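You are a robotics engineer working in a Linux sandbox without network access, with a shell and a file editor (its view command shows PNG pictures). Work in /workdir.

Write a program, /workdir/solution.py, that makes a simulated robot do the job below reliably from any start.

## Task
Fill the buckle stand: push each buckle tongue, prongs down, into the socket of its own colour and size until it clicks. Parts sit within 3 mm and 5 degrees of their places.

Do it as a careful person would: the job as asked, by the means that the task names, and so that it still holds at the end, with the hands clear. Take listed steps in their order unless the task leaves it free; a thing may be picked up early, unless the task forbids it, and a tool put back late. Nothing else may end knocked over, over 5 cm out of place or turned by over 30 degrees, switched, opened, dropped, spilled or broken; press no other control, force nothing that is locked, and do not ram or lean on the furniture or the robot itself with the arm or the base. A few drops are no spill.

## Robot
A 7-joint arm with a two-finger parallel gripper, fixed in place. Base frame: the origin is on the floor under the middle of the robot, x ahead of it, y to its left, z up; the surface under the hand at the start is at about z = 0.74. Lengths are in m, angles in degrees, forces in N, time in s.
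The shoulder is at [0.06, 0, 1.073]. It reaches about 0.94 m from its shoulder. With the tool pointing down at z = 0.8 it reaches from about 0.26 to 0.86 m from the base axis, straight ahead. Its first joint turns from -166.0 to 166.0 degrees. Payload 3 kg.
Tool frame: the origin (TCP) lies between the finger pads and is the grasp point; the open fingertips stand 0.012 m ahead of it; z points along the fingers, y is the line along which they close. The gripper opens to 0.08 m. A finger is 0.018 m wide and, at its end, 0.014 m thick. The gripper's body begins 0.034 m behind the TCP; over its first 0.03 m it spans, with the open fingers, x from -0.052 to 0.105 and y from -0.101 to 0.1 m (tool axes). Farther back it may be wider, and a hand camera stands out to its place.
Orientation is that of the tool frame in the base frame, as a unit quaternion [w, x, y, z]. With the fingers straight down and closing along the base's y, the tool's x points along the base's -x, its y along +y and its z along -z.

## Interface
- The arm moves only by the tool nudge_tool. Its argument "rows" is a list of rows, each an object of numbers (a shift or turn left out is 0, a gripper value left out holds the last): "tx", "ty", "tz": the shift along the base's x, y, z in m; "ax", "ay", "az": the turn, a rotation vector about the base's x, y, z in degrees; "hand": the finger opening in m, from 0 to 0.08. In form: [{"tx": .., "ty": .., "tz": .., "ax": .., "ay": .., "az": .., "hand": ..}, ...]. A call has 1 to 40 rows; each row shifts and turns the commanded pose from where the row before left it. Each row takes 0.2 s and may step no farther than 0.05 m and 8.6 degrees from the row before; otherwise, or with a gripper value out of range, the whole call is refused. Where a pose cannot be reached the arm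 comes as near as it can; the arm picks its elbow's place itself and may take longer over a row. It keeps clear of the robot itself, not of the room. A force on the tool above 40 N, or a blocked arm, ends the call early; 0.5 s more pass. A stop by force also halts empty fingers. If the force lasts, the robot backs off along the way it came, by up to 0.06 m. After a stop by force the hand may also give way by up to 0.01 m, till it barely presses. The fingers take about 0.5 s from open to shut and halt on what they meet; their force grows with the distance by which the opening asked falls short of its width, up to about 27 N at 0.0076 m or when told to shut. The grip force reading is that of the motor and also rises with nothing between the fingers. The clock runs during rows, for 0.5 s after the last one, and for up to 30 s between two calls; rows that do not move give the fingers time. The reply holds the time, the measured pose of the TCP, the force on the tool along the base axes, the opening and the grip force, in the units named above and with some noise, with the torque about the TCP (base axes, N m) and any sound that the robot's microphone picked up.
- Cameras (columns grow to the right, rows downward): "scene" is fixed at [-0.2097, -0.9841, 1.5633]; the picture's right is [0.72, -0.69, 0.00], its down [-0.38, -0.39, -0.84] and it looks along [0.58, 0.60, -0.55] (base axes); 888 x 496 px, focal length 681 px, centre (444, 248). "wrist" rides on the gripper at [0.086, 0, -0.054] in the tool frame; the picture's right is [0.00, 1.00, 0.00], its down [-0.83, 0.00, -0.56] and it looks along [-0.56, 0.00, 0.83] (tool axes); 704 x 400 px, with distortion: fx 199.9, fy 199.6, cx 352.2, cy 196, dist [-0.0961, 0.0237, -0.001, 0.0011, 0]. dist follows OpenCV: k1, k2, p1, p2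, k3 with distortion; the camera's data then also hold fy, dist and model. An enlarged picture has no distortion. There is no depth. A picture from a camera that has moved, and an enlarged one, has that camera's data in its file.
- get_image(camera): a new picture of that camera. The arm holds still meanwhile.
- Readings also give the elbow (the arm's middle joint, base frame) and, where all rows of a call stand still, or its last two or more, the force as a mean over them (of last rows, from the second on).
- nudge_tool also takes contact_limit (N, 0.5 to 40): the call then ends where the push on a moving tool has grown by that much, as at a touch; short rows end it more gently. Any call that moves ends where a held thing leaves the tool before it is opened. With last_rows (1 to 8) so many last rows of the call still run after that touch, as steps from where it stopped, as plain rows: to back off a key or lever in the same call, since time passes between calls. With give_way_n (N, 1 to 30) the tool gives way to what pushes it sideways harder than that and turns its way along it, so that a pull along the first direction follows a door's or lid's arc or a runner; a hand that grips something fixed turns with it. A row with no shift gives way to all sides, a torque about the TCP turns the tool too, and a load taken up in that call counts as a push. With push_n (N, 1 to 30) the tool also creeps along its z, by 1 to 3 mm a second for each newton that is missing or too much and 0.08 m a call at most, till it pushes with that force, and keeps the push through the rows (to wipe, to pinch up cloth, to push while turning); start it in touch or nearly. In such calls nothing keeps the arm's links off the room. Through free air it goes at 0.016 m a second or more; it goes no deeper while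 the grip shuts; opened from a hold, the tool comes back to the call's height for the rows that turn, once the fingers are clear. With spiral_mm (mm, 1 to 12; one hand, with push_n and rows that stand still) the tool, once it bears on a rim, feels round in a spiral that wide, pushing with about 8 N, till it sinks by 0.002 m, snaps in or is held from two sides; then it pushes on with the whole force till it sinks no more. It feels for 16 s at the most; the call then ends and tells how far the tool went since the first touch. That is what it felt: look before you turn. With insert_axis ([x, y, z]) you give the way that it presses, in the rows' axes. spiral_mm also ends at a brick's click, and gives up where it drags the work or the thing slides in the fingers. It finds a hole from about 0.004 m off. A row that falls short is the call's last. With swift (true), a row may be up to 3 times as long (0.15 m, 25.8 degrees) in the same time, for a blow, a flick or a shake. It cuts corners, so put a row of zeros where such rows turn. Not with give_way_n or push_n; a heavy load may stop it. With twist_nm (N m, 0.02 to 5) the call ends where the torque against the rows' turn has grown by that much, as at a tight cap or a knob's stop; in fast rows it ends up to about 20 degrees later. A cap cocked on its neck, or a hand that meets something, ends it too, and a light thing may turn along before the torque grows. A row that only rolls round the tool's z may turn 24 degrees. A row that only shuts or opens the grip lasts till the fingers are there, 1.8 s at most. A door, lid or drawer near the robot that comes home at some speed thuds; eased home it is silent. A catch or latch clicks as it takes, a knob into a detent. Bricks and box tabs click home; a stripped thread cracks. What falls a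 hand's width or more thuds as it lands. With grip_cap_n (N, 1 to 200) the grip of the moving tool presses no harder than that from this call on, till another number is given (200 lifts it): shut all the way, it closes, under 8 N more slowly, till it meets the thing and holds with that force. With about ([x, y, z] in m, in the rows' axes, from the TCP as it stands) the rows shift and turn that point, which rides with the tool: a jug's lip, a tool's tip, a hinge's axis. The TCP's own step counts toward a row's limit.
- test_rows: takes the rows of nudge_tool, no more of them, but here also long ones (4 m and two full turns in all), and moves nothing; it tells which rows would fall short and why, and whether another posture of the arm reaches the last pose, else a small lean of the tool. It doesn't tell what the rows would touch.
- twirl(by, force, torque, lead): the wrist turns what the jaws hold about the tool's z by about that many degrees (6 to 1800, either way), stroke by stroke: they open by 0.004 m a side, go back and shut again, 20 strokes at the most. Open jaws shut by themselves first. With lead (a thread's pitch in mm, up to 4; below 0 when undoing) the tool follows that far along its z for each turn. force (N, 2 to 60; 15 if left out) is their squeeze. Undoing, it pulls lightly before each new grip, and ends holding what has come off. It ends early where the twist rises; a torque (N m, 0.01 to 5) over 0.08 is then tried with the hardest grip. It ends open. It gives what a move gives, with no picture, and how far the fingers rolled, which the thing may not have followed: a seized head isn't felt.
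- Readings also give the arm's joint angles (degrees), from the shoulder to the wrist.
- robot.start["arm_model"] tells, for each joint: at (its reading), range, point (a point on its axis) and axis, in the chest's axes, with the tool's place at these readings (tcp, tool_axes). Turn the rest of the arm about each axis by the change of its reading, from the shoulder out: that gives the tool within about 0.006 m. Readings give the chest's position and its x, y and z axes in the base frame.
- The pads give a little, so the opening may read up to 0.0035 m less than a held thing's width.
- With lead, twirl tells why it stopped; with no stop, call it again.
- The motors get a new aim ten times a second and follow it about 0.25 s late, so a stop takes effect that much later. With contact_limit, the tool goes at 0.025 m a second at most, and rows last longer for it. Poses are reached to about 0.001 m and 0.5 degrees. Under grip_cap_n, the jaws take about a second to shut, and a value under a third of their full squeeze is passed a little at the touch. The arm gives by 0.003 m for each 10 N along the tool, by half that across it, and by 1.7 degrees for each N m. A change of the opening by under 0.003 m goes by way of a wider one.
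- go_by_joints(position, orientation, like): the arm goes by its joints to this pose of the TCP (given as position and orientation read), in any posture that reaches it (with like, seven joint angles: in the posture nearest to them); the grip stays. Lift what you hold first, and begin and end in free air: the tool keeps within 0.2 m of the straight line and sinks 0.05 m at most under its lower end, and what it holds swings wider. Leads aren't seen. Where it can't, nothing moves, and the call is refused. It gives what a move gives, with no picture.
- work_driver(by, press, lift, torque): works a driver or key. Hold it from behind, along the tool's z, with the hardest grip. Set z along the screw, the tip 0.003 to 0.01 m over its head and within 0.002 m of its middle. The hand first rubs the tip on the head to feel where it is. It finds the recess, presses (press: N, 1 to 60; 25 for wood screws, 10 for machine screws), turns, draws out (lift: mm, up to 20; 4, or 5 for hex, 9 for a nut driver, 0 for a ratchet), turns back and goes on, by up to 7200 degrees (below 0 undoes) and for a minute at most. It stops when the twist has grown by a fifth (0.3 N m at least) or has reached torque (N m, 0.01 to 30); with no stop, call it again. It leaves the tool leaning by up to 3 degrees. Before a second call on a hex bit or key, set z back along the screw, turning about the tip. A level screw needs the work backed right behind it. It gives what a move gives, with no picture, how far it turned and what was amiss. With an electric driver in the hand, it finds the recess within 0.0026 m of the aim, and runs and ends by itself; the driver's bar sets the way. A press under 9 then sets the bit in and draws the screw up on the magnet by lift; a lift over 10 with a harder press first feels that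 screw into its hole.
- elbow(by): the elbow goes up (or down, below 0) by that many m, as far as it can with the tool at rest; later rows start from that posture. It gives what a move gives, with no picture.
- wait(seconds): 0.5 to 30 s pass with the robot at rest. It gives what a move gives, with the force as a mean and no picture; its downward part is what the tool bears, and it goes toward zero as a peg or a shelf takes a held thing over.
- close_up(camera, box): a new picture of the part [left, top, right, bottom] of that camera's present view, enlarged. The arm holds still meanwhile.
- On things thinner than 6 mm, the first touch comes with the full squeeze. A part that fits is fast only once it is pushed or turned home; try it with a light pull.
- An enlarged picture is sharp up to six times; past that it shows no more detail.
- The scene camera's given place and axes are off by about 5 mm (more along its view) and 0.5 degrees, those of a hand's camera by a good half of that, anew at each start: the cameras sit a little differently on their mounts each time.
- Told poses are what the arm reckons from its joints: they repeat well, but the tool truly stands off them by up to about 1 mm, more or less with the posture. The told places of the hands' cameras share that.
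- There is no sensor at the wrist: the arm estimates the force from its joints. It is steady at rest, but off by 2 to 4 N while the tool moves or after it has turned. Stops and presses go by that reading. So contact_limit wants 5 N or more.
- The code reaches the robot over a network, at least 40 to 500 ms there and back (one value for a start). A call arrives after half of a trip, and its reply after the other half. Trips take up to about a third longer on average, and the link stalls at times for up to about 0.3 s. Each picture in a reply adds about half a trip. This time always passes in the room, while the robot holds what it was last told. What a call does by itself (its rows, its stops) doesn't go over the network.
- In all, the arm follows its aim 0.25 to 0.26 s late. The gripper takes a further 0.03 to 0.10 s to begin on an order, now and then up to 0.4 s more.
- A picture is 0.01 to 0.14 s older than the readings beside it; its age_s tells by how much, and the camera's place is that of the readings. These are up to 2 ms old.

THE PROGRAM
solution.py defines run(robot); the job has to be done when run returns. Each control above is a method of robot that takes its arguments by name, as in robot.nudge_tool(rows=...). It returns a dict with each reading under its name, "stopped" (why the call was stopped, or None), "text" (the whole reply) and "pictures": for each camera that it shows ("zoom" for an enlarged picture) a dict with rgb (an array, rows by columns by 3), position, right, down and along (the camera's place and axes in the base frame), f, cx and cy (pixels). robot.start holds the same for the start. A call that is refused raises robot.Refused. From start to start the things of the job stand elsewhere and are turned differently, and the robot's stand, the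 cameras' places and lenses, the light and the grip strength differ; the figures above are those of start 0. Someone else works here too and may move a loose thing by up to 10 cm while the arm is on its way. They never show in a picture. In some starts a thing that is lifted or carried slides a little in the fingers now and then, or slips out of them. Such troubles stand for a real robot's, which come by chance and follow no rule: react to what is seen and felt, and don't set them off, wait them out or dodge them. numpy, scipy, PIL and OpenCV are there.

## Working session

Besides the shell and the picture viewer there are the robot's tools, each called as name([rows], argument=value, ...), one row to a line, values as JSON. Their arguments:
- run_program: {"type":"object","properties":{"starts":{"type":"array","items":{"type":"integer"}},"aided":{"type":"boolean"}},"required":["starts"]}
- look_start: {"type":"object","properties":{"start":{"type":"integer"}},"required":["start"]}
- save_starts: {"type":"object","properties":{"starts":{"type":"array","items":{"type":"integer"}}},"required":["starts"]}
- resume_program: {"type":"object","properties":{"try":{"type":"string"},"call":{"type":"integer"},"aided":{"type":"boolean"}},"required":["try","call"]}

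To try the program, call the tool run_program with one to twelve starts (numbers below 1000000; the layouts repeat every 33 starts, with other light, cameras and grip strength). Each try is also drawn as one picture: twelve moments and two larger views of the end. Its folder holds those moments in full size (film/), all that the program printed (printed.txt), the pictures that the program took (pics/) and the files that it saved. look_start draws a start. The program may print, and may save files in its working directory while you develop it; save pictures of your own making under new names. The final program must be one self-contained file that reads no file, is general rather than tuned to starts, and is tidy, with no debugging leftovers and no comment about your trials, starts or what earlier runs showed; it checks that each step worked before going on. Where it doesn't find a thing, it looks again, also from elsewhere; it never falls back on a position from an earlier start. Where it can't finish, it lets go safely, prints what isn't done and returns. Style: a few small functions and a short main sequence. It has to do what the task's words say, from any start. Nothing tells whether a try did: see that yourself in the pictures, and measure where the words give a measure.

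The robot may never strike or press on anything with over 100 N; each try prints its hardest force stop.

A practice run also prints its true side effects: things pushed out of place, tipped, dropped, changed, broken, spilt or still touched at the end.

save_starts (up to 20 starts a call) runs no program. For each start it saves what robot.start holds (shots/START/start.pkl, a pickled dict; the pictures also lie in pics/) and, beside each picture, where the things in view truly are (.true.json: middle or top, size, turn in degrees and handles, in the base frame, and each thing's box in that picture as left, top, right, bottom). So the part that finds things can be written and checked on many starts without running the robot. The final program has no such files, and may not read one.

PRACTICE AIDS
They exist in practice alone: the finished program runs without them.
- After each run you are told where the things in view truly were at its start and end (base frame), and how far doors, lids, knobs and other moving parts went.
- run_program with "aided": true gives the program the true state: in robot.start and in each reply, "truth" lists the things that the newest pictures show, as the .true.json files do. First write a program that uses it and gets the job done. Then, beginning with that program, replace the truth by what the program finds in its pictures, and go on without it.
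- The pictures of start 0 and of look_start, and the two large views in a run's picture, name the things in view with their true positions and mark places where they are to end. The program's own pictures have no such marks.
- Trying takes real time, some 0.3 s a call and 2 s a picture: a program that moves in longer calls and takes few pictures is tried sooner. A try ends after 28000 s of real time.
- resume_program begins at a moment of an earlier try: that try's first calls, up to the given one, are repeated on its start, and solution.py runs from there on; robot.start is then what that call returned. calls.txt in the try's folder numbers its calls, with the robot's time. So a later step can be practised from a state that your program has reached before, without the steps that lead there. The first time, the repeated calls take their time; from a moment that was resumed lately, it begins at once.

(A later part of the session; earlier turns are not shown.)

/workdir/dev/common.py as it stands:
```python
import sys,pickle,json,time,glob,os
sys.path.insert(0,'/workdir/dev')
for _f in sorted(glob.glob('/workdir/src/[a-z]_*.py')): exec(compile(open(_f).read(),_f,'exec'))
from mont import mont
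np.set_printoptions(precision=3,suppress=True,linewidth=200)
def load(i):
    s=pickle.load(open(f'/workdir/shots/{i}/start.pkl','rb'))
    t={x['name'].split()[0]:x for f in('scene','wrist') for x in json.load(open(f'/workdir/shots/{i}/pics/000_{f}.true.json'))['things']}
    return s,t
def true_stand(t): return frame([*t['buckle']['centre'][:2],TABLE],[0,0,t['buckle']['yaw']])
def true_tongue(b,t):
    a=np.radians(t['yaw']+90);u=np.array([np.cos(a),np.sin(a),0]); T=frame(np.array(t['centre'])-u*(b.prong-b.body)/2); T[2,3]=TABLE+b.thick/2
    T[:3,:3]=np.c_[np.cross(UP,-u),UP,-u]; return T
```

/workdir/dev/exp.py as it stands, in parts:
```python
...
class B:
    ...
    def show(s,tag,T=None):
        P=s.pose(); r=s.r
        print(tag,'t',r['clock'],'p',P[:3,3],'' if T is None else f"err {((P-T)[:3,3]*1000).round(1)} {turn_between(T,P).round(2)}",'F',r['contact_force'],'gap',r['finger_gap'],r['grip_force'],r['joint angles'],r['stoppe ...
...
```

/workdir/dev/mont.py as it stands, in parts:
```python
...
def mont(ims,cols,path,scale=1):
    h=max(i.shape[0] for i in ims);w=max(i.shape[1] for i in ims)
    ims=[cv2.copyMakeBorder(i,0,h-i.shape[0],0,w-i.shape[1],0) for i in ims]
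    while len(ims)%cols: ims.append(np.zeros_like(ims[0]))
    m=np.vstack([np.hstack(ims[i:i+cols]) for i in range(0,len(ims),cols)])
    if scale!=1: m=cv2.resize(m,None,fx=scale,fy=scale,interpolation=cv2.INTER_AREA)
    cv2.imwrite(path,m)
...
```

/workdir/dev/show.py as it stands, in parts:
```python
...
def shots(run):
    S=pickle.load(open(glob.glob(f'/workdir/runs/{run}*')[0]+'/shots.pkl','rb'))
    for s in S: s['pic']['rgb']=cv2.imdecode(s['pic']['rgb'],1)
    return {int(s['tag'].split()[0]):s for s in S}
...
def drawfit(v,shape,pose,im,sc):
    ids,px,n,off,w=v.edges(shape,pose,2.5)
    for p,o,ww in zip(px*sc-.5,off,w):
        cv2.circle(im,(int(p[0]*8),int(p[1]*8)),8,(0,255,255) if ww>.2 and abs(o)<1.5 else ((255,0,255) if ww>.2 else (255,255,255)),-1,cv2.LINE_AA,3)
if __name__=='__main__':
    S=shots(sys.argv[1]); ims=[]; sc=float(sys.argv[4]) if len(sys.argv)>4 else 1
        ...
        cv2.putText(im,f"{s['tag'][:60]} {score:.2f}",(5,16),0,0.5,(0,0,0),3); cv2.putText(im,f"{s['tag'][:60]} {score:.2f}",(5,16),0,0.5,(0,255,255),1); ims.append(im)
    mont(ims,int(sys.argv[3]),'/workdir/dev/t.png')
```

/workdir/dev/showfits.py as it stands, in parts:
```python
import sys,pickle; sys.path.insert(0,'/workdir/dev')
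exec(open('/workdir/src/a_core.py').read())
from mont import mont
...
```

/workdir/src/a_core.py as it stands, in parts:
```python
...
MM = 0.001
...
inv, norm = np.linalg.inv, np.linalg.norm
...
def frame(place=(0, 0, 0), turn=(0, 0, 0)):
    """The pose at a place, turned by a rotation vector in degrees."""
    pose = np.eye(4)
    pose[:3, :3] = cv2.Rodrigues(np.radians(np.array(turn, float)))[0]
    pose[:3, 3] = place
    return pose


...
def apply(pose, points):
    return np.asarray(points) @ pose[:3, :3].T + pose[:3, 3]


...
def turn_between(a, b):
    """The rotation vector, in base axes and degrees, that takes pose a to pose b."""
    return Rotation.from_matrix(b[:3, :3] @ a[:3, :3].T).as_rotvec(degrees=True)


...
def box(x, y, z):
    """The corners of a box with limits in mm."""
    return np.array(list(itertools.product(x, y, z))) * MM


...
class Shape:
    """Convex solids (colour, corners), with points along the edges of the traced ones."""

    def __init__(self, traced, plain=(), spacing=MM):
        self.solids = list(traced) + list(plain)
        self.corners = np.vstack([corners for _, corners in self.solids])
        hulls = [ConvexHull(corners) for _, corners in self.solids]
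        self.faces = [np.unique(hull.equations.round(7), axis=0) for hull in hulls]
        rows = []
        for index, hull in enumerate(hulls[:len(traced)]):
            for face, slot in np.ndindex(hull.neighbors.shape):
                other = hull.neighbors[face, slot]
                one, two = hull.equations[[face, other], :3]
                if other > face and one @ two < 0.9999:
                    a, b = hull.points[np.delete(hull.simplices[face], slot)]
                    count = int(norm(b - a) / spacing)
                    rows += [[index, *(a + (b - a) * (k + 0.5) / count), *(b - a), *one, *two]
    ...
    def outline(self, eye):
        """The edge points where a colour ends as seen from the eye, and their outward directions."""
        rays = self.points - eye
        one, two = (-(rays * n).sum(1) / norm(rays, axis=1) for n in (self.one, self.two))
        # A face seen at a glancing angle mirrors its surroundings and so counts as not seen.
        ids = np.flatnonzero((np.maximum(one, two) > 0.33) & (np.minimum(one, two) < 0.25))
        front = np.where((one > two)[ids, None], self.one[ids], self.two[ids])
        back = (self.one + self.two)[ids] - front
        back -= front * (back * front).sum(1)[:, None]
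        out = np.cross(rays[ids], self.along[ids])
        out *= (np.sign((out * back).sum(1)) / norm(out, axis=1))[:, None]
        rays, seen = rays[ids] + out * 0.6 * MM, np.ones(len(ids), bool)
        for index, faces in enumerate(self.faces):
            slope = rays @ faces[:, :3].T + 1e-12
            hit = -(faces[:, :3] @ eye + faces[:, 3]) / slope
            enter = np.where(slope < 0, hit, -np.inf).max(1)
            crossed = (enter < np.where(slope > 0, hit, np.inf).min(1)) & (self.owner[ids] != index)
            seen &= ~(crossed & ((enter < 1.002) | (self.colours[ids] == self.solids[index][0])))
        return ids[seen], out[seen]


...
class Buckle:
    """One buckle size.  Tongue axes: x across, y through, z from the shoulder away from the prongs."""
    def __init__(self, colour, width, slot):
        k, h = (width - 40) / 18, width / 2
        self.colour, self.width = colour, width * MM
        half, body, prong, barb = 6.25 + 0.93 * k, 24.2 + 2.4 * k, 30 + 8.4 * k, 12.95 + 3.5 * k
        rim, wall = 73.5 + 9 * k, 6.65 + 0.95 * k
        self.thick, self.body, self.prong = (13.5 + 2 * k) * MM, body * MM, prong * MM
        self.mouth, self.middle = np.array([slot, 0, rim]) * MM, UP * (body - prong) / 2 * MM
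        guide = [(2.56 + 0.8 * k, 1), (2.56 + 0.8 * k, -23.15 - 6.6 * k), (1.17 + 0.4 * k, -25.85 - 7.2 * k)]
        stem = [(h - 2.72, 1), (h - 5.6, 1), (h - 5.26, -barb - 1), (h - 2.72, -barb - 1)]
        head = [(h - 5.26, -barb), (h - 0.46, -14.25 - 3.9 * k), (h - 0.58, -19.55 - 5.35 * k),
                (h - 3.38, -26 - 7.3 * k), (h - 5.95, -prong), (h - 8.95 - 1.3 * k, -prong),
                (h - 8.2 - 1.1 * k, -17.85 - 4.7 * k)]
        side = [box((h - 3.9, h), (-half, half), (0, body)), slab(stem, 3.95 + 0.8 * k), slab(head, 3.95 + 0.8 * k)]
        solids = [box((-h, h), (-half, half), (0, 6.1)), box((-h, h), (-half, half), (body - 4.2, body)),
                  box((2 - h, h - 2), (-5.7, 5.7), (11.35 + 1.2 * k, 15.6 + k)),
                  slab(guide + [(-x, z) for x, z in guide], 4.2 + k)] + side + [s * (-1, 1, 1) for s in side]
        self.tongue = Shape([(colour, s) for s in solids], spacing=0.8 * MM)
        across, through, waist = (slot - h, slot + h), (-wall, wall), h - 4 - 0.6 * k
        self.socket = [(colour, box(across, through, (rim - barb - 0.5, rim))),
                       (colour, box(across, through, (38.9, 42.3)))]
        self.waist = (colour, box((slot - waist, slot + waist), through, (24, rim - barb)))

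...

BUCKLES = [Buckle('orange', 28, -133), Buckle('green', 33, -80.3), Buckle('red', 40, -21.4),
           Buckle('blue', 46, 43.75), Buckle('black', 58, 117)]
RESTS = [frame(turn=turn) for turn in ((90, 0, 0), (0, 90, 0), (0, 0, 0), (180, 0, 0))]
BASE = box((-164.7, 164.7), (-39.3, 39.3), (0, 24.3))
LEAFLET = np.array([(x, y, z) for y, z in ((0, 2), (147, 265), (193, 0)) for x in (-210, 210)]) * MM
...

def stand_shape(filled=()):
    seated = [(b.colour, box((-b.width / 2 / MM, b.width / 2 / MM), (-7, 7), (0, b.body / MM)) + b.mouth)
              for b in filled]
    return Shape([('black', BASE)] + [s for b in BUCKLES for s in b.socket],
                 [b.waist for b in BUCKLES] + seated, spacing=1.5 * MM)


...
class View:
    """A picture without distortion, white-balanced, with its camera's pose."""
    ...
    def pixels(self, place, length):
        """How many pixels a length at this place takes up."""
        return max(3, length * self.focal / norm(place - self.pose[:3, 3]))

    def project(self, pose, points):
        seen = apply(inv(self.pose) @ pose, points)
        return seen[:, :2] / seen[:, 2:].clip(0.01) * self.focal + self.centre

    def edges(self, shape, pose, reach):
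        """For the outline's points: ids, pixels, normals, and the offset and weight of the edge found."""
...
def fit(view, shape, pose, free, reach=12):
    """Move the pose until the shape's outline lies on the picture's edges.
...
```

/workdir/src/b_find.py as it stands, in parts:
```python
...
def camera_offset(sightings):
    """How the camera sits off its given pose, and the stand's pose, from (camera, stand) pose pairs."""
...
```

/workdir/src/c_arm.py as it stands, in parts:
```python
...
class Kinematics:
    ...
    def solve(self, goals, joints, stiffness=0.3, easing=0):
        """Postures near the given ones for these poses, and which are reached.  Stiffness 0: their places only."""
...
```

View /workdir/dev/t2.png

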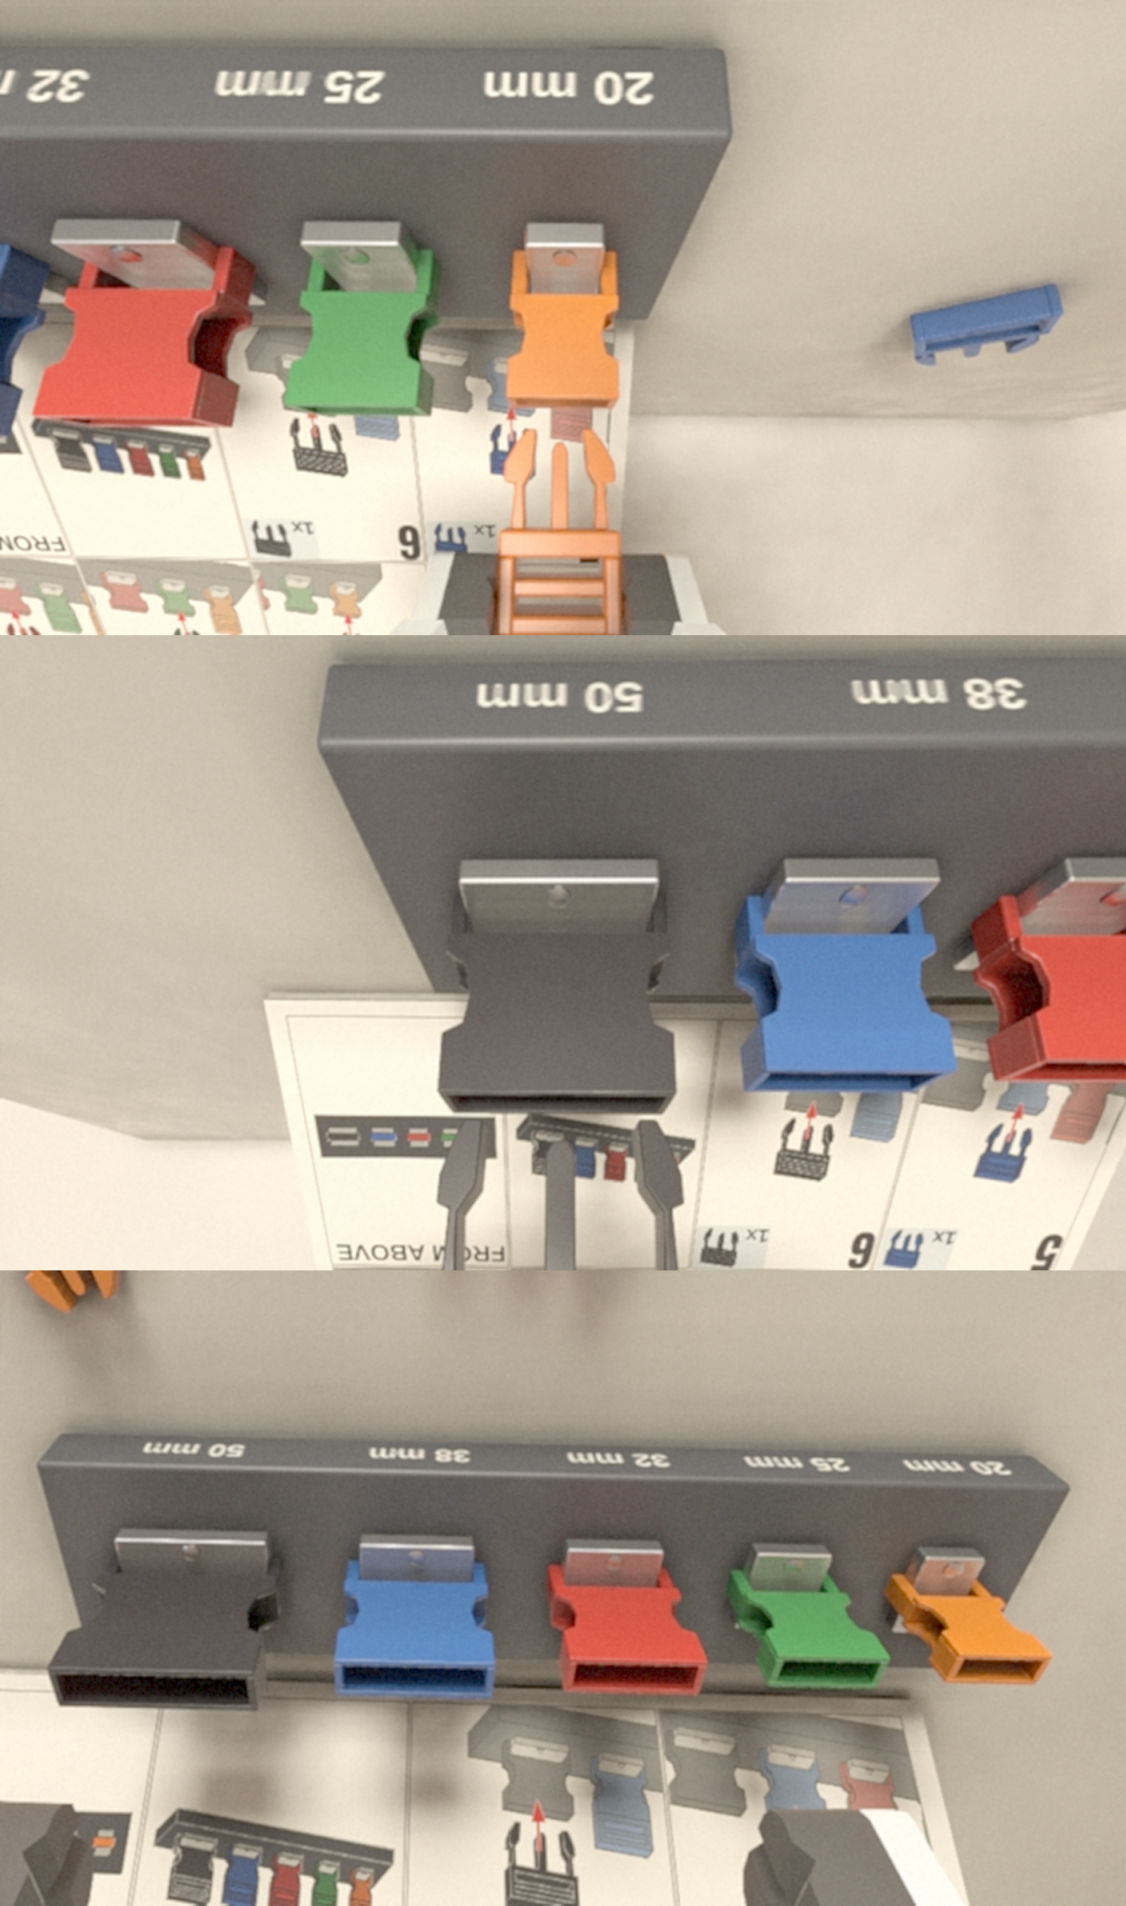

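```bash
cd /workdir && python - <<'E'
p='/workdir/src/a_core.py'; s=open(p).read()
s=s.replace('''    """Convex solids (colour, corners), with points along the edges of the traced ones."""

    def __init__(self, traced, plain=(), spacing=MM):
        self.solids = list(traced) + list(plain)
''','''    """Convex solids (colour, corners), with points along the edges of the traced ones.

    A face seen at a glancing angle, with a sine under the gloss, mirrors its surroundings and counts as not seen.
    """

    def __init__(self, traced, plain=(), spacing=MM, gloss=0):
        self.solids, self.gloss = list(traced) + list(plain), gloss
''')
s=s.replace('''        # A face seen at a glancing angle mirrors its surroundings and so counts as not seen.
        ids = np.flatnonzero((np.maximum(one, two) > 0.33) & (np.minimum(one, two) < 0.25))
''','''        ids = np.flatnonzero((np.maximum(one, two) > 1.3 * self.gloss) & (np.minimum(one, two) < self.gloss))
''').replace("spacing=0.8 * MM)","spacing=0.8 * MM, gloss=0.25)")
open(p,'w').write(s)
E
cat > dev/bundle.py <<'E'
exec(open('/workdir/dev/show.py').read().split("if __name__")[0])
GL=float(sys.argv[1])
names=['hl','hd','z0','z1','ch','lo0','lo1']+[f'{c}_{n}' for c in 'ogrbk' for n in('slot','hw','wall','rim','cut')]
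X0=np.array([165,40,1,24,0.7,38.9,42.3]+[v for b,s in zip(BUCKLES,(-132.5,-80,-21.5,43.5,117.5)) for v in(s,b.width*500,b.socket[0][1][:,1].max()*1e3,b.mouth[2]*1e3,b.socket[0][1][:,2].min()*1e3)])
def solids(X):
    hl,hd,z0,z1,ch,l0,l1=X[:7]
    out=[('black',np.vstack([box((-hl,hl),(-hd+ch,hd-ch),(z0+ch,z1-ch)),box((-hl+ch,hl-ch),(-hd,hd),(z0+ch,z1-ch)),box((-hl+ch,hl-ch),(-hd+ch,hd-ch),(z0,z1))]))]
    for b,(sl,hw,wa,rim,cut) in zip(BUCKLES,X[7:].reshape(5,5)): out+=[(b.colour,box((sl-hw,sl+hw),(-wa,wa),(cut,rim))),(b.colour,box((sl-hw,sl+hw),(-wa,wa),(l0,l1)))]
    return out
def build(X):
    sh=Shape(solids(X),[b.waist for b in BUCKLES],spacing=1.2*MM,gloss=GL); C=np.vstack([c for _,c in solids(X)]); own=np.concatenate([[k]*len(c) for k,(_,c) in enumerate(solids(X))])
    D=np.array([np.vstack([c for _,c in solids(X+e)])-C for e in np.eye(len(X))]); dP=np.zeros((len(sh.points),len(X),3))
    for i,(p,al,o) in enumerate(zip(sh.points,sh.along,sh.owner)):
        t=(p-C)@al/(al@al); on=np.flatnonzero((own==o)&(norm(C+t[:,None]*al-p,axis=1)<1e-7)); a,b=on[np.argsort(-t[on])][[0,-1]]; dP[i]=D[:,a]*(1-t[a])+D[:,b]*t[a]
    return sh,dP
P=[];runs=sys.argv[2:]
for r,run in enumerate(runs):
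    stand,leaf,off=pickle.load(open(glob.glob(f'/workdir/runs/{run}*')[0]+'/room.pkl','rb'))
    for i,s in shots(run).items():
        f=[f for f in s['fits'] if f[0]=='stand']
        if f and 'wrist' in s['tag'] and f[-1][2]>0.25:
            key=s['T'][:3,3]
            if any(norm(key-p[3])<0.004 for p in P): continue
            v=View(s['pic'],off['wrist']); P.append([v,v.pose@inv(View(s['pic'],s['offset']).pose)@f[-1][1],np.zeros(8),key,run+' '+s['tag'],stand])
X=X0.copy(); N=len(X); sd0=np.array([.3,.5,1,1,1,1,1]+[.5,.1,.5,1,1]*5)
for it,span in enumerate((10,8,6,5,4,3,3,3)):
    sh,dP=build(X); H=np.diag(1/sd0**2); g=-(X-X0)/sd0**2; keep=[]
    for p in P:
        v,pose=p[0],p[1]; ids,px,n,off,w=v.edges(sh,pose,span); pts=sh.points[ids]
        d=np.array([((v.project(pose,pts+e*1e-5)-px)*n).sum(1)*1e5 for e in np.eye(3)]).T; A=np.einsum('ik,ijk->ij',d,dP[ids])
        un=np.array([2*MM,2*MM,1*MM,.3,.3,.5]); blk=sh.colours[ids]=='black'
        B=np.array([((v.project(pose@frame(e[:3],e[3:]),pts)-px)*n).sum(1)*1e3 for e in np.diag(un)*1e-3]+[blk*1.0,~blk*1.0]).T
        res=off-B[:,6:]@p[2][6:]; t=w/(1+(res/(0.3*span))**2)/4; E=inv(p[5])@pose; cur=np.r_[E[:3,3]/un[:3],turn_between(np.eye(4),E)/un[3:],p[2][6:]]
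        BB=np.linalg.inv(B.T@(B*t[:,None])+np.eye(8)); AB=A.T@(B*t[:,None]); gb=B.T@(t*res)-cur
        H+=A.T@(A*t[:,None])-AB@BB@AB.T; g+=A.T@(t*res)-AB@BB@gb; keep.append((BB,AB,gb,un,np.mean((w>.2)&(abs(res)<1.5))))
    dl=np.linalg.solve(H,g); X+=dl
    for p,(BB,AB,gb,un,sc) in zip(P,keep):
        st=BB@(gb-AB.T@dl); p[2]+=st; p[1]=p[1]@frame(st[:3]*un[:3],st[3:6]*un[3:])
print('score',np.mean([k[4] for k in keep])); sd=np.sqrt(np.diag(np.linalg.inv(H)))
print(dict(zip(names[:7],X[:7].round(2).tolist())),sd[:7].round(2)); print(np.c_[X[7:].reshape(5,5),X0[7:].reshape(5,5),sd[7:].reshape(5,5)].round(2))
ims=[]
for p,k in zip(P,keep):
    E=inv(p[5])@p[1]; print(p[4][:24],(E[:3,3]*1000).round(1),turn_between(np.eye(4),E).round(2),p[2][6:].round(2),'%.2f'%k[4],round(p[0].focal))
    im=cv2.resize(p[0].picture['rgb'][...,::-1],None,fx=1.3,fy=1.3,interpolation=cv2.INTER_CUBIC); drawfit(p[0],sh,p[1],im,1.3); ims.append(im)
mont(ims[4:12],2,'dev/t.png')
E
python dev/bundle.py 0.1 010 | head -1; python dev/bundle.py 0 010
```

```text
score 0.6668519467852558
score 0.6534200232381333
{'hl': 165.21, 'hd': 39.67, 'z0': 0.65, 'z1': 23.75, 'ch': -0.01, 'lo0': 38.0, 'lo1': 42.83} [0.2  0.16 0.29 0.3  0.33 0.25 0.23]
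[[-133.23   14.      5.79   66.27   56.14 -132.5    14.      6.02   67.5    56.38    0.19    0.07    0.12    0.24    0.28]
 [ -80.5    16.43    6.38   68.96   57.93  -80.     16.5     6.28   70.     57.91    0.16    0.06    0.14    0.22    0.27]
 [ -21.7    19.86    7.01   72.64   60.18  -21.5    20.      6.65   73.5    60.05    0.14    0.06    0.11    0.21    0.25]
 [  43.75   22.97    7.04   75.99   62.3    43.5    23.      6.97   76.5    61.88    0.15    0.07    0.11    0.22    0.26]
 [ 118.06   28.93    7.92   82.1    66.1   117.5    29.      7.6    82.5    65.55    0.2     0.08    0.15    0.23    0.29]]
010 7 wrist survey/surve [ 0.  -0.2 -0.2] [ 0.19  0.14 -0.13] [-0.83  0.6 ] 0.95 372
010 9 wrist survey/surve [-0.1  0.1  0.4] [ 0.19  0.05 -0.15] [-0.95  0.34] 0.89 510
010 11 wrist survey/surv [ 0.  -0.4  1.3] [ 0.08 -0.06 -0.13] [-1.    0.17] 0.86 463
010 42 wrist insert/alig [ 0.7 -1.8 -1.4] [ 0.17  0.29 -0.11] [-0.63 -0.48] 0.65 445
010 45 wrist insert/alig [ 0.8 -1.9 -1.2] [0.02 0.25 0.09] [-0.33 -0.45] 0.64 258
010 192 wrist insert/ali [ 0.4 -1.9 -0.9] [ 0.22 -0.01 -0.28] [ 0.26 -0.47] 0.60 445
010 195 wrist insert/ali [ 0.2 -1.9 -1. ] [0.   0.15 0.06] [ 0.18 -0.19] 0.54 260
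010 352 wrist insert/ali [-0.2 -1.3 -0.5] [0.36 0.18 0.39] [-0.62 -0.51] 0.56 450
010 381 wrist insert/ali [-0.2 -1.7 -0.5] [0.07 0.15 0.09] [ 0.07 -0.29] 0.50 445
010 440 wrist insert/ali [-0.3 -2.1 -0.4] [0.11 0.29 0.09] [-0.02 -0.37] 0.54 262
010 494 wrist insert/ali [-0.5 -1.2 -0.4] [0.1  0.35 0.42] [-0.22 -0.21] 0.56 451
010 630 wrist insert/ali [-1.1 -2.   0.3] [-0.12  0.22  0.07] [-0.63 -0.15] 0.61 452
010 1228 wrist insert/al [-1.3 -1.7  0.3] [-0.11  0.22  0.14] [-0.37 -0.39] 0.61 267
```

View /workdir/dev/t.png

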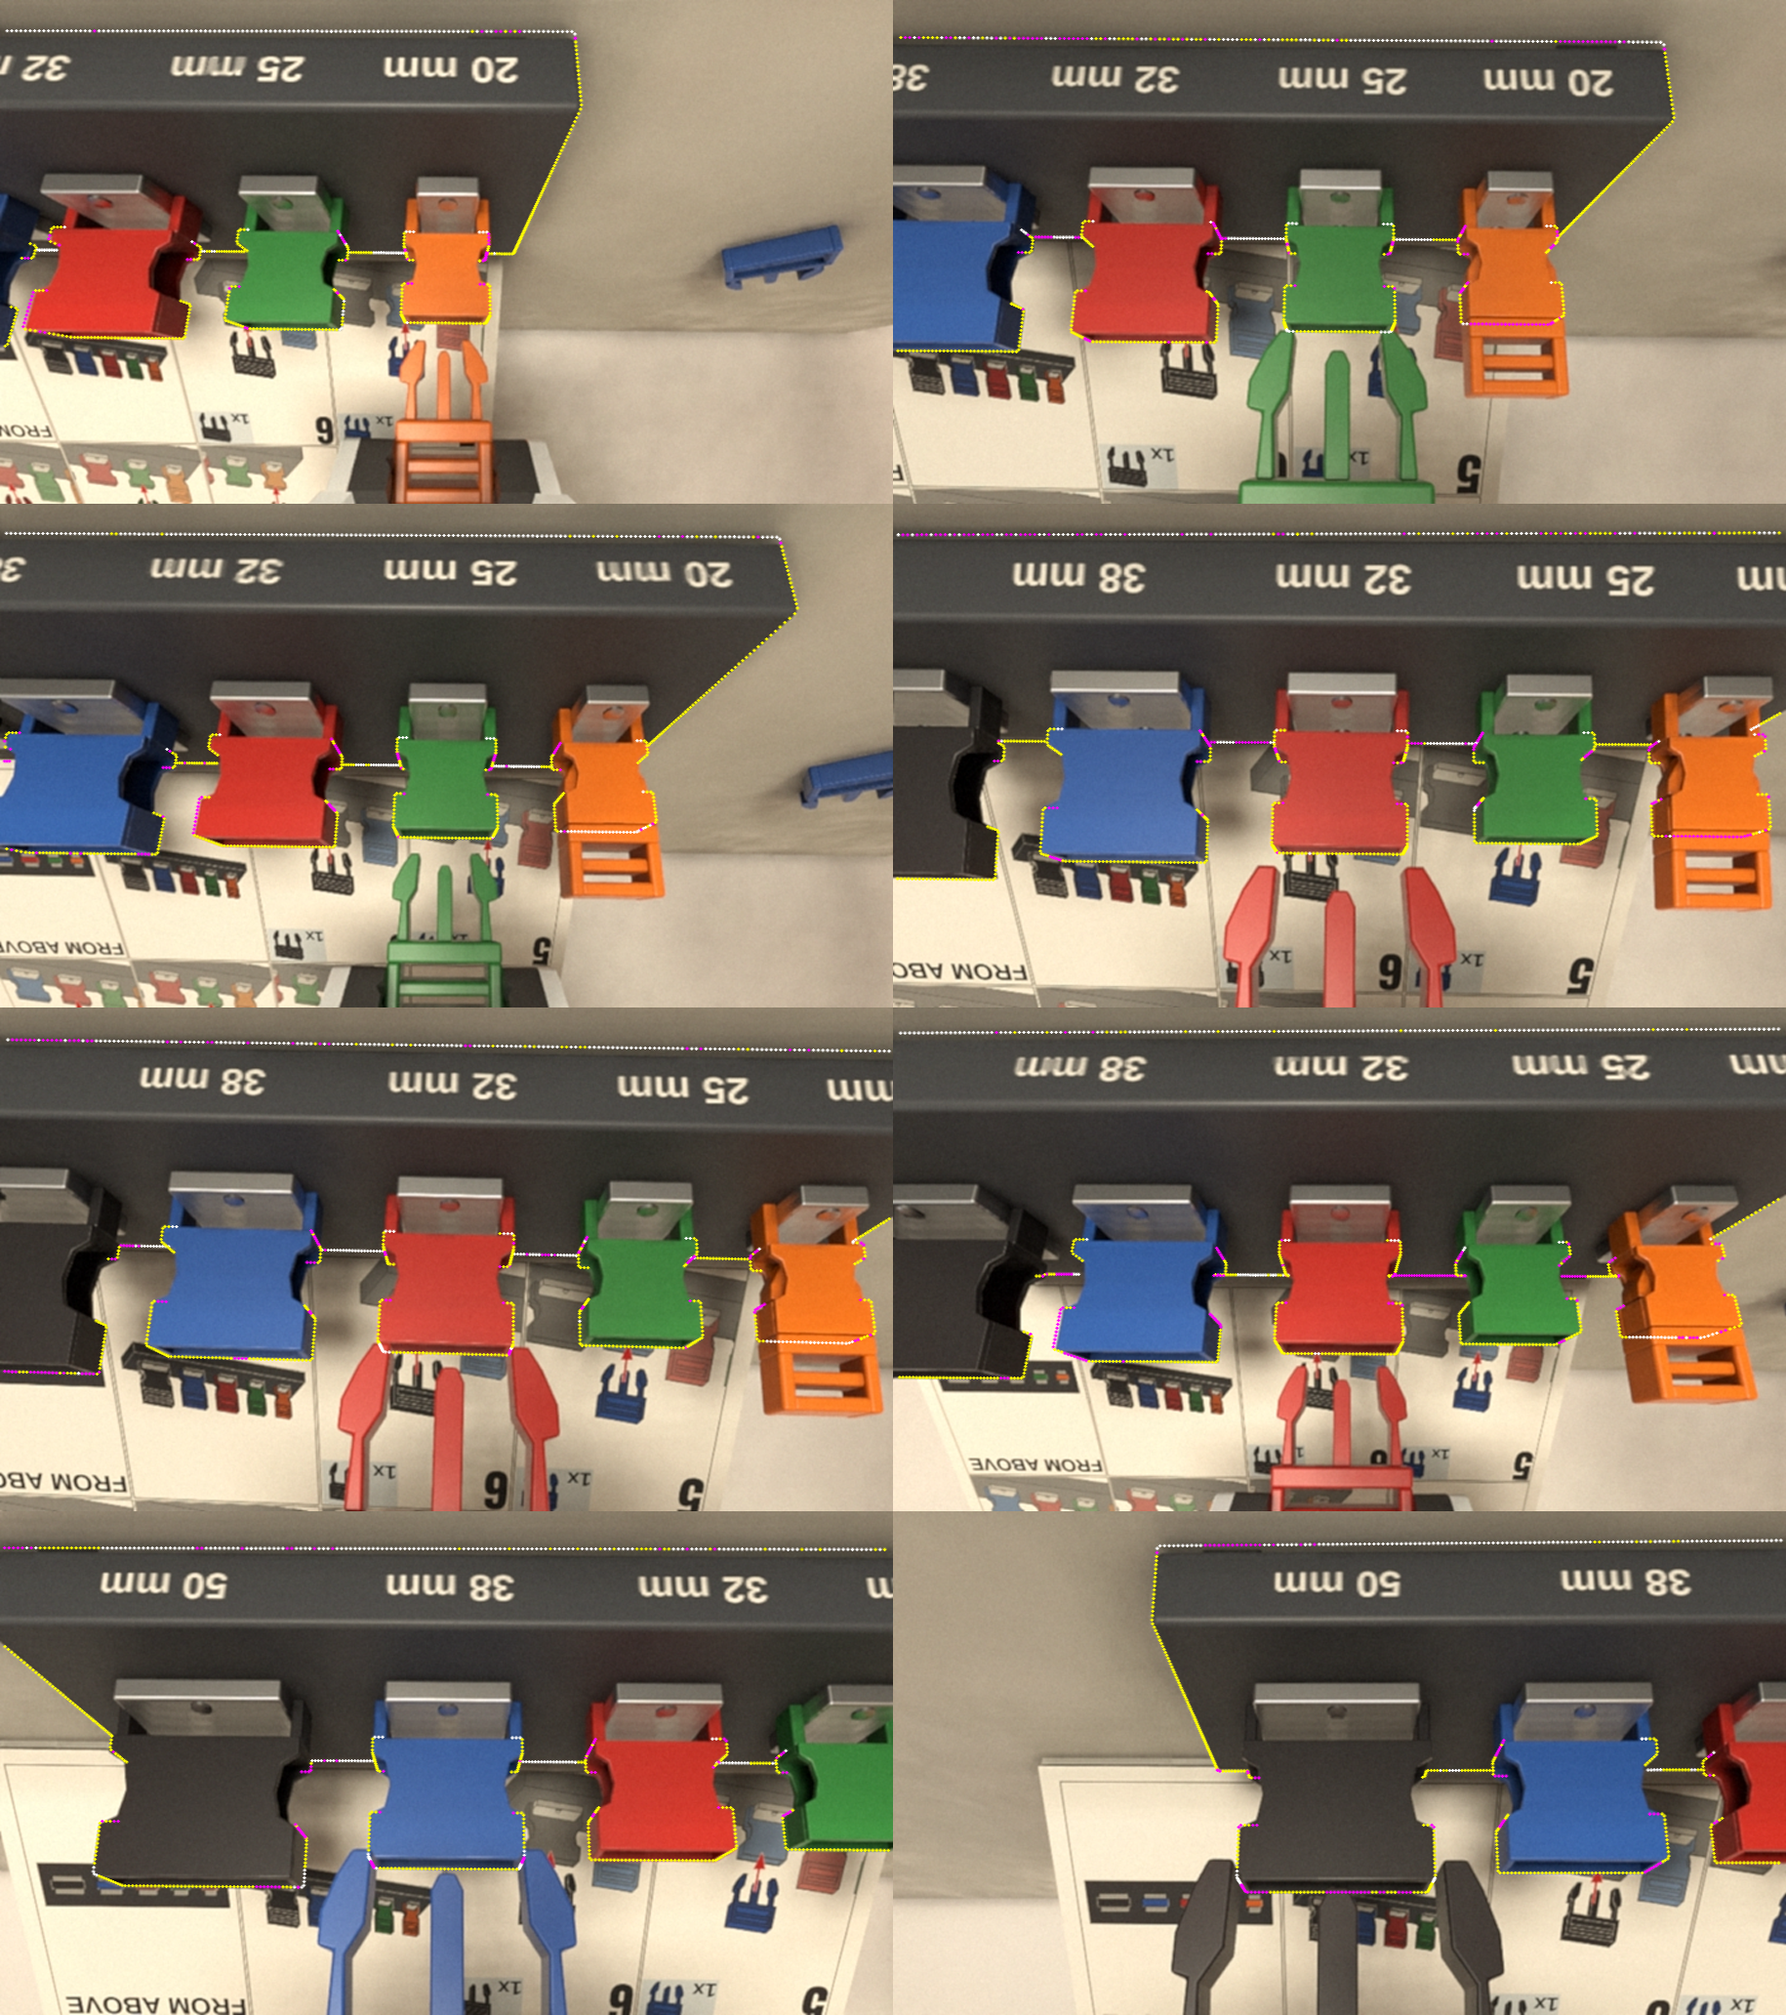

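```bash
cd /workdir && sed -i 's/X0=np.array(\[165,40,1,24,0.7,38.9,42.3\]/X0=np.array([164.7,39.7,2.5,24,0.7,38.3,42.5]/; s/+\[.5,.1,.5,1,1\]\*5/+[.02,.4,.5,1,1]*5/' dev/bundle.py && python dev/bundle.py 0.05 010
```

```text
score 0.6950320257683814
{'hl': 164.57, 'hd': 39.77, 'z0': 2.63, 'z1': 24.4, 'ch': 0.88, 'lo0': 38.18, 'lo1': 42.97} [0.14 0.16 0.27 0.27 0.28 0.25 0.22]
[[-132.5    13.87    5.69   66.4    56.43 -132.5    14.      6.02   67.5    56.38    0.02    0.09    0.13    0.24    0.28]
 [ -80.     16.24    6.26   68.94   58.15  -80.     16.5     6.28   70.     57.91    0.02    0.09    0.14    0.22    0.27]
 [ -21.5    19.61    6.97   72.58   60.32  -21.5    20.      6.65   73.5    60.05    0.02    0.08    0.12    0.21    0.25]
 [  43.51   22.72    7.02   75.95   62.49   43.5    23.      6.97   76.5    61.88    0.02    0.09    0.11    0.22    0.26]
 [ 117.5    28.65    7.7    82.11   66.29  117.5    29.      7.6    82.5    65.55    0.02    0.11    0.15    0.23    0.28]]
010 7 wrist survey/surve [-0.2 -1.1  0.3] [ 0.07  0.16 -0.1 ] [-0.3   0.96] 0.95 372
010 9 wrist survey/surve [-0.  -0.9  0.9] [ 0.01  0.06 -0.2 ] [-0.12  0.72] 0.90 510
010 11 wrist survey/surv [ 0.4 -1.3  1.6] [-0.16 -0.09 -0.17] [-0.43  0.48] 0.85 463
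010 42 wrist insert/alig [ 0.1 -2.4 -1.2] [0.12 0.22 0.11] [-0.39 -0.21] 0.65 445
010 45 wrist insert/alig [ 0.1 -2.4 -1.1] [0.02 0.22 0.16] [-0.32 -0.3 ] 0.67 258
010 192 wrist insert/ali [-0.  -2.4 -0.7] [ 0.2  -0.   -0.04] [ 0.66 -0.31] 0.62 445
010 195 wrist insert/ali [-0.4 -2.6 -0.8] [-0.02  0.25  0.09] [-0.21 -0.02] 0.59 260
010 352 wrist insert/ali [-0.5 -2.5 -0.5] [0.17 0.2  0.14] [-0.12 -0.09] 0.67 450
010 381 wrist insert/ali [-0.4 -2.4 -0.3] [0.1  0.15 0.15] [0.01 0.04] 0.63 445
010 440 wrist insert/ali [-0.5 -2.4 -0.3] [0.16 0.3  0.18] [-0.12 -0.15] 0.58 262
010 494 wrist insert/ali [-0.3 -2.2 -0.2] [-0.05  0.31  0.1 ] [-0.01  0.04] 0.58 451
010 630 wrist insert/ali [-0.5 -2.7  0.6] [-0.15  0.22 -0.11] [-0.52 -0.02] 0.69 452
010 1228 wrist insert/al [-0.7 -2.1  0.5] [0.   0.2  0.14] [-0.25 -0.21] 0.65 267
```

```bash
cd /workdir && python - <<'E'
p='/workdir/src/a_core.py'; s=open(p).read()
s=s.replace("rim, wall = 73.5 + 9 * k, 6.65 + 0.95 * k","rim, wall = 72.7 + 9.4 * k, 6.7 + 1.15 * k")
s=s.replace("across, through, waist = (slot - h, slot + h), (-wall, wall), h - 4 - 0.6 * k","across, through, waist = (slot - h + 0.3, slot + h - 0.3), (-wall, wall), h - 4 - 0.6 * k")
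s=s.replace("""[(colour, box(across, through, (rim - barb - 0.5, rim))),
                       (colour, box(across, through, (38.9, 42.3)))]""","""[(colour, box(across, through, z)) for z in ((60.4 + 5.9 * k, rim), (38.2, 43))]""")
s=s.replace("(24, rim - barb)))","(24, rim - 10)))")
s=s.replace("""Buckle('orange', 28, -133), Buckle('green', 33, -80.3), Buckle('red', 40, -21.4),
           Buckle('blue', 46, 43.75), Buckle('black', 58, 117)]""","""Buckle('orange', 28, -132.5), Buckle('green', 33, -80), Buckle('red', 40, -21.5),
           Buckle('blue', 46, 43.5), Buckle('black', 58, 117.5)]""")
s=s.replace("BASE = box((-164.7, 164.7), (-39.3, 39.3), (0, 24.3))","BASE = box((-164.2, 164.2), (-39.4, 39.4), (3, 24))")
s=s.replace("def stand_shape(filled=()):","def stand_shape(filled=(), base=True):").replace("Shape([('black', BASE)] + [s for b in BUCKLES for s in b.socket],\n                 [b.waist for b in BUCKLES] + seated,","Shape([s for b in BUCKLES for s in b.socket] + [('black', BASE)] * base,\n                 [b.waist for b in BUCKLES] + seated + [('black', BASE)] * (not base),")
open(p,'w').write(s)
E
cat > dev/t4.py <<'E'
exec(open('/workdir/dev/show.py').read().split("if __name__")[0])
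S=shots(sys.argv[1]); sg=[]
for i,s in S.items():
    if s['tag'].endswith('survey/survey') and s['fits']:
        v=View(s['pic']); P=s['fits'][-1][1]
        for k in range(2): P,sc=fit(v,stand_shape(),P,(10,10,5,.4,.4,2),8)
        print(i,P[:3,3]*1e3,turn_between(np.eye(4),P),sc); sg.append((v.pose,P))
off,stand=camera_offset(sg); print(off[:3,3]*1e3,turn_between(np.eye(4),off),stand[:3,3]*1e3)
seen=[]
for i,s in S.items():
    if 'align' in s['tag'] and s['fits'][0][0]=='stand':
        if any(norm(s['T'][:3,3]-p)<.004 for p in seen): continue
        seen.append(s['T'][:3,3]); v=View(s['pic'],off); b=min(BUCKLES,key=lambda b:norm(apply(stand,b.mouth)-s['T'][:3,3])); out=''
        for base in (True,False):
            P,sc=fit(v,stand_shape([BUCKLES[0]] if i>150 else [],base),stand,(3,3,1.5,.2,.2,1),v.pixels(apply(stand,b.mouth),.0025)); out+=f"{((apply(inv(stand)@P,b.mouth)-b.mouth)*1e3).round(1)} {turn_between(stand,P).round(1)} {sc:.2f} | "
            P,sc=fit(v,stand_shape([BUCKLES[0]] if i>150 else [],base),stand@frame((.012,.01,0)),(3,3,1.5,.2,.2,1),v.pixels(apply(stand,b.mouth),.0025)); out+=f"bad {sc:.2f} || "
        print(i,b.colour,round(v.focal),out)
E
python dev/t4.py 010
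```

```text
7 [ 621.225 -312.237  744.348] [  0.672   0.127 -91.122] 0.8722580645161291
9 [ 619.89  -312.535  745.08 ] [  0.292   0.203 -91.269] 0.8410852713178295
11 [ 618.536 -314.187  745.95 ] [  0.081   0.16  -91.277] 0.8449720670391061
[-0.958 -1.445  4.897] [-0.014 -0.265 -0.134] [ 621.323 -315.06   740.   ]
42 orange 445 [ 0.3 -2.1 -1.2] [ 0.2 -0.   0.3] 0.64 | bad 0.07 || [ 0.3 -1.9 -1.3] [ 0.2 -0.   0.2] 0.81 | bad 0.30 || 
45 orange 258 [ 0.3 -1.9 -1.3] [ 0.2 -0.   0.2] 0.67 | bad 0.25 || [ 0.4 -1.8 -1.3] [ 0.1 -0.   0.3] 0.87 | bad 0.37 || 
192 green 445 [-0.  -1.7 -1. ] [ 0.1 -0.1  0.1] 0.65 | bad 0.10 || [ 0.  -1.9 -1.2] [-0.  -0.   0.2] 0.79 | bad 0.25 || 
195 green 260 [-0.1 -1.6 -1. ] [ 0.2 -0.   0.2] 0.62 | bad 0.24 || [-0.1 -1.7 -1.3] [ 0.1 -0.   0.3] 0.81 | bad 0.35 || 
352 red 450 [-0.2 -1.6 -0.6] [ 0.2 -0.   0.3] 0.67 | bad 0.17 || [-0.2 -1.6 -0.8] [ 0.1 -0.   0.4] 0.81 | bad 0.26 || 
381 red 445 [-0.2 -1.4 -0.6] [ 0.2 -0.   0.2] 0.62 | bad 0.14 || [-0.2 -1.5 -0.7] [ 0.1 -0.   0.3] 0.76 | bad 0.22 || 
440 red 262 [-0.2 -1.5 -0.6] [ 0.3 -0.1  0.3] 0.59 | bad 0.27 || [-0.1 -1.6 -0.6] [ 0.2 -0.   0.3] 0.83 | bad 0.33 || 
494 blue 451 [-0.  -0.5 -0.8] [ 0.3 -0.   0.2] 0.58 | bad 0.08 || [ 0.1 -0.5 -0.7] [ 0.2 -0.   0.4] 0.78 | bad 0.28 || 
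630 black 452 [-0.2 -1.2 -0.1] [ 0.2  0.1 -0. ] 0.65 | bad 0.11 || [-0.3 -0.7 -0.1] [ 0.1 -0.   0.1] 0.72 | bad 0.28 || 
1228 black 267 [-0.4 -0.1 -0.3] [0.1 0.  0.3] 0.64 | bad 0.20 || [-0.4 -0.1 -0.3] [0.1 0.  0.3] 0.90 | bad 0.07 || 
```

```bash
cd /workdir && python dev/show.py 010 "[13,14,15,16,17,19,20,29,33,35,41,44]" 3 0.9; grep " guess " runs/010_start0/printed.txt | awk '{print $3,$5,$6}' | sort | uniq -c | awk '{printf "%s %s %s x%s; ",substr($2,1,9),$3,$4,$1}'
```

```text
pick black 0.72 x1; pick black 0.73 x4; pick black 0.74 x1; pick blue 0.96 x1; pick blue 0.97 x1; pick blue 0.98 x1; pick blue 0.99 x5; pick green 0.95 x4; pick green 0.96 x2; pick green 0.97 x2; pick orange 0.79 x1; pick orange 0.87 x1; pick orange 0.89 x1; pick orange 0.90 x1; pick red 0.84 x2; pick red 0.86 x1; pick red 0.87 x1; pick red 0.88 x2; pick red 0.89 x1; pick red 0.97 x1; pick/find black 0.03 x1; pick/find black 0.07 x1; pick/find black 0.08 x1; pick/find black 0.09 x4; pick/find black 0.10 x6; pick/find black 0.11 x4; pick/find black 0.12 x5; pick/find black 0.13 x4; pick/find black 0.14 x9; pick/find black 0.15 x7; pick/find black 0.16 x2; pick/find black 0.17 x3; pick/find black 0.18 x1; pick/find black 0.20 x2; pick/find black 0.21 x3; pick/find black 0.39 x1; pick/find black 0.50 x1; pick/find black 0.56 x1; pick/find black 0.63 x1; pick/find black 0.67 x1; pick/find black 0.68 x3; pick/find black 0.69 x1; pick/find black 0.70 x2; pick/find black 0.72 x1; pick/find black 0.74 x3; pick/find black 0.76 x1; pick/find black 0.80 x1; pick/find black 0.81 x1; pick/find blue 0.46 x1; pick/find blue 0.50 x1; pick/find blue 0.76 x1; pick/find blue 0.97 x5; pick/find blue 0.98 x3; pick/find blue 0.99 x6; pick/find blue 1.00 x3; pick/find green 0.89 x1; pick/find green 0.90 x1; pick/find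 green 0.94 x2; pick/find green 0.95 x1; pick/find green 0.97 x4; pick/find green 0.98 x4; pick/find green 0.99 x5; pick/find orange 0.75 x1; pick/find orange 0.78 x1; pick/find orange 0.79 x2; pick/find orange 0.80 x2; pick/find orange 0.82 x2; pick/find red 0.77 x1; pick/find red 0.78 x12; pick/find red 0.94 x1; pick/find red 0.95 x1; pick/find red 0.96 x1; survey/su black 0.10 x1; survey/su black 0.30 x1; survey/su black 0.89 x1; survey/su blue 0.95 x1; survey/su green 0.99 x1; survey/su orange 0.82 x1; survey/su red 0.89 x1; 
```

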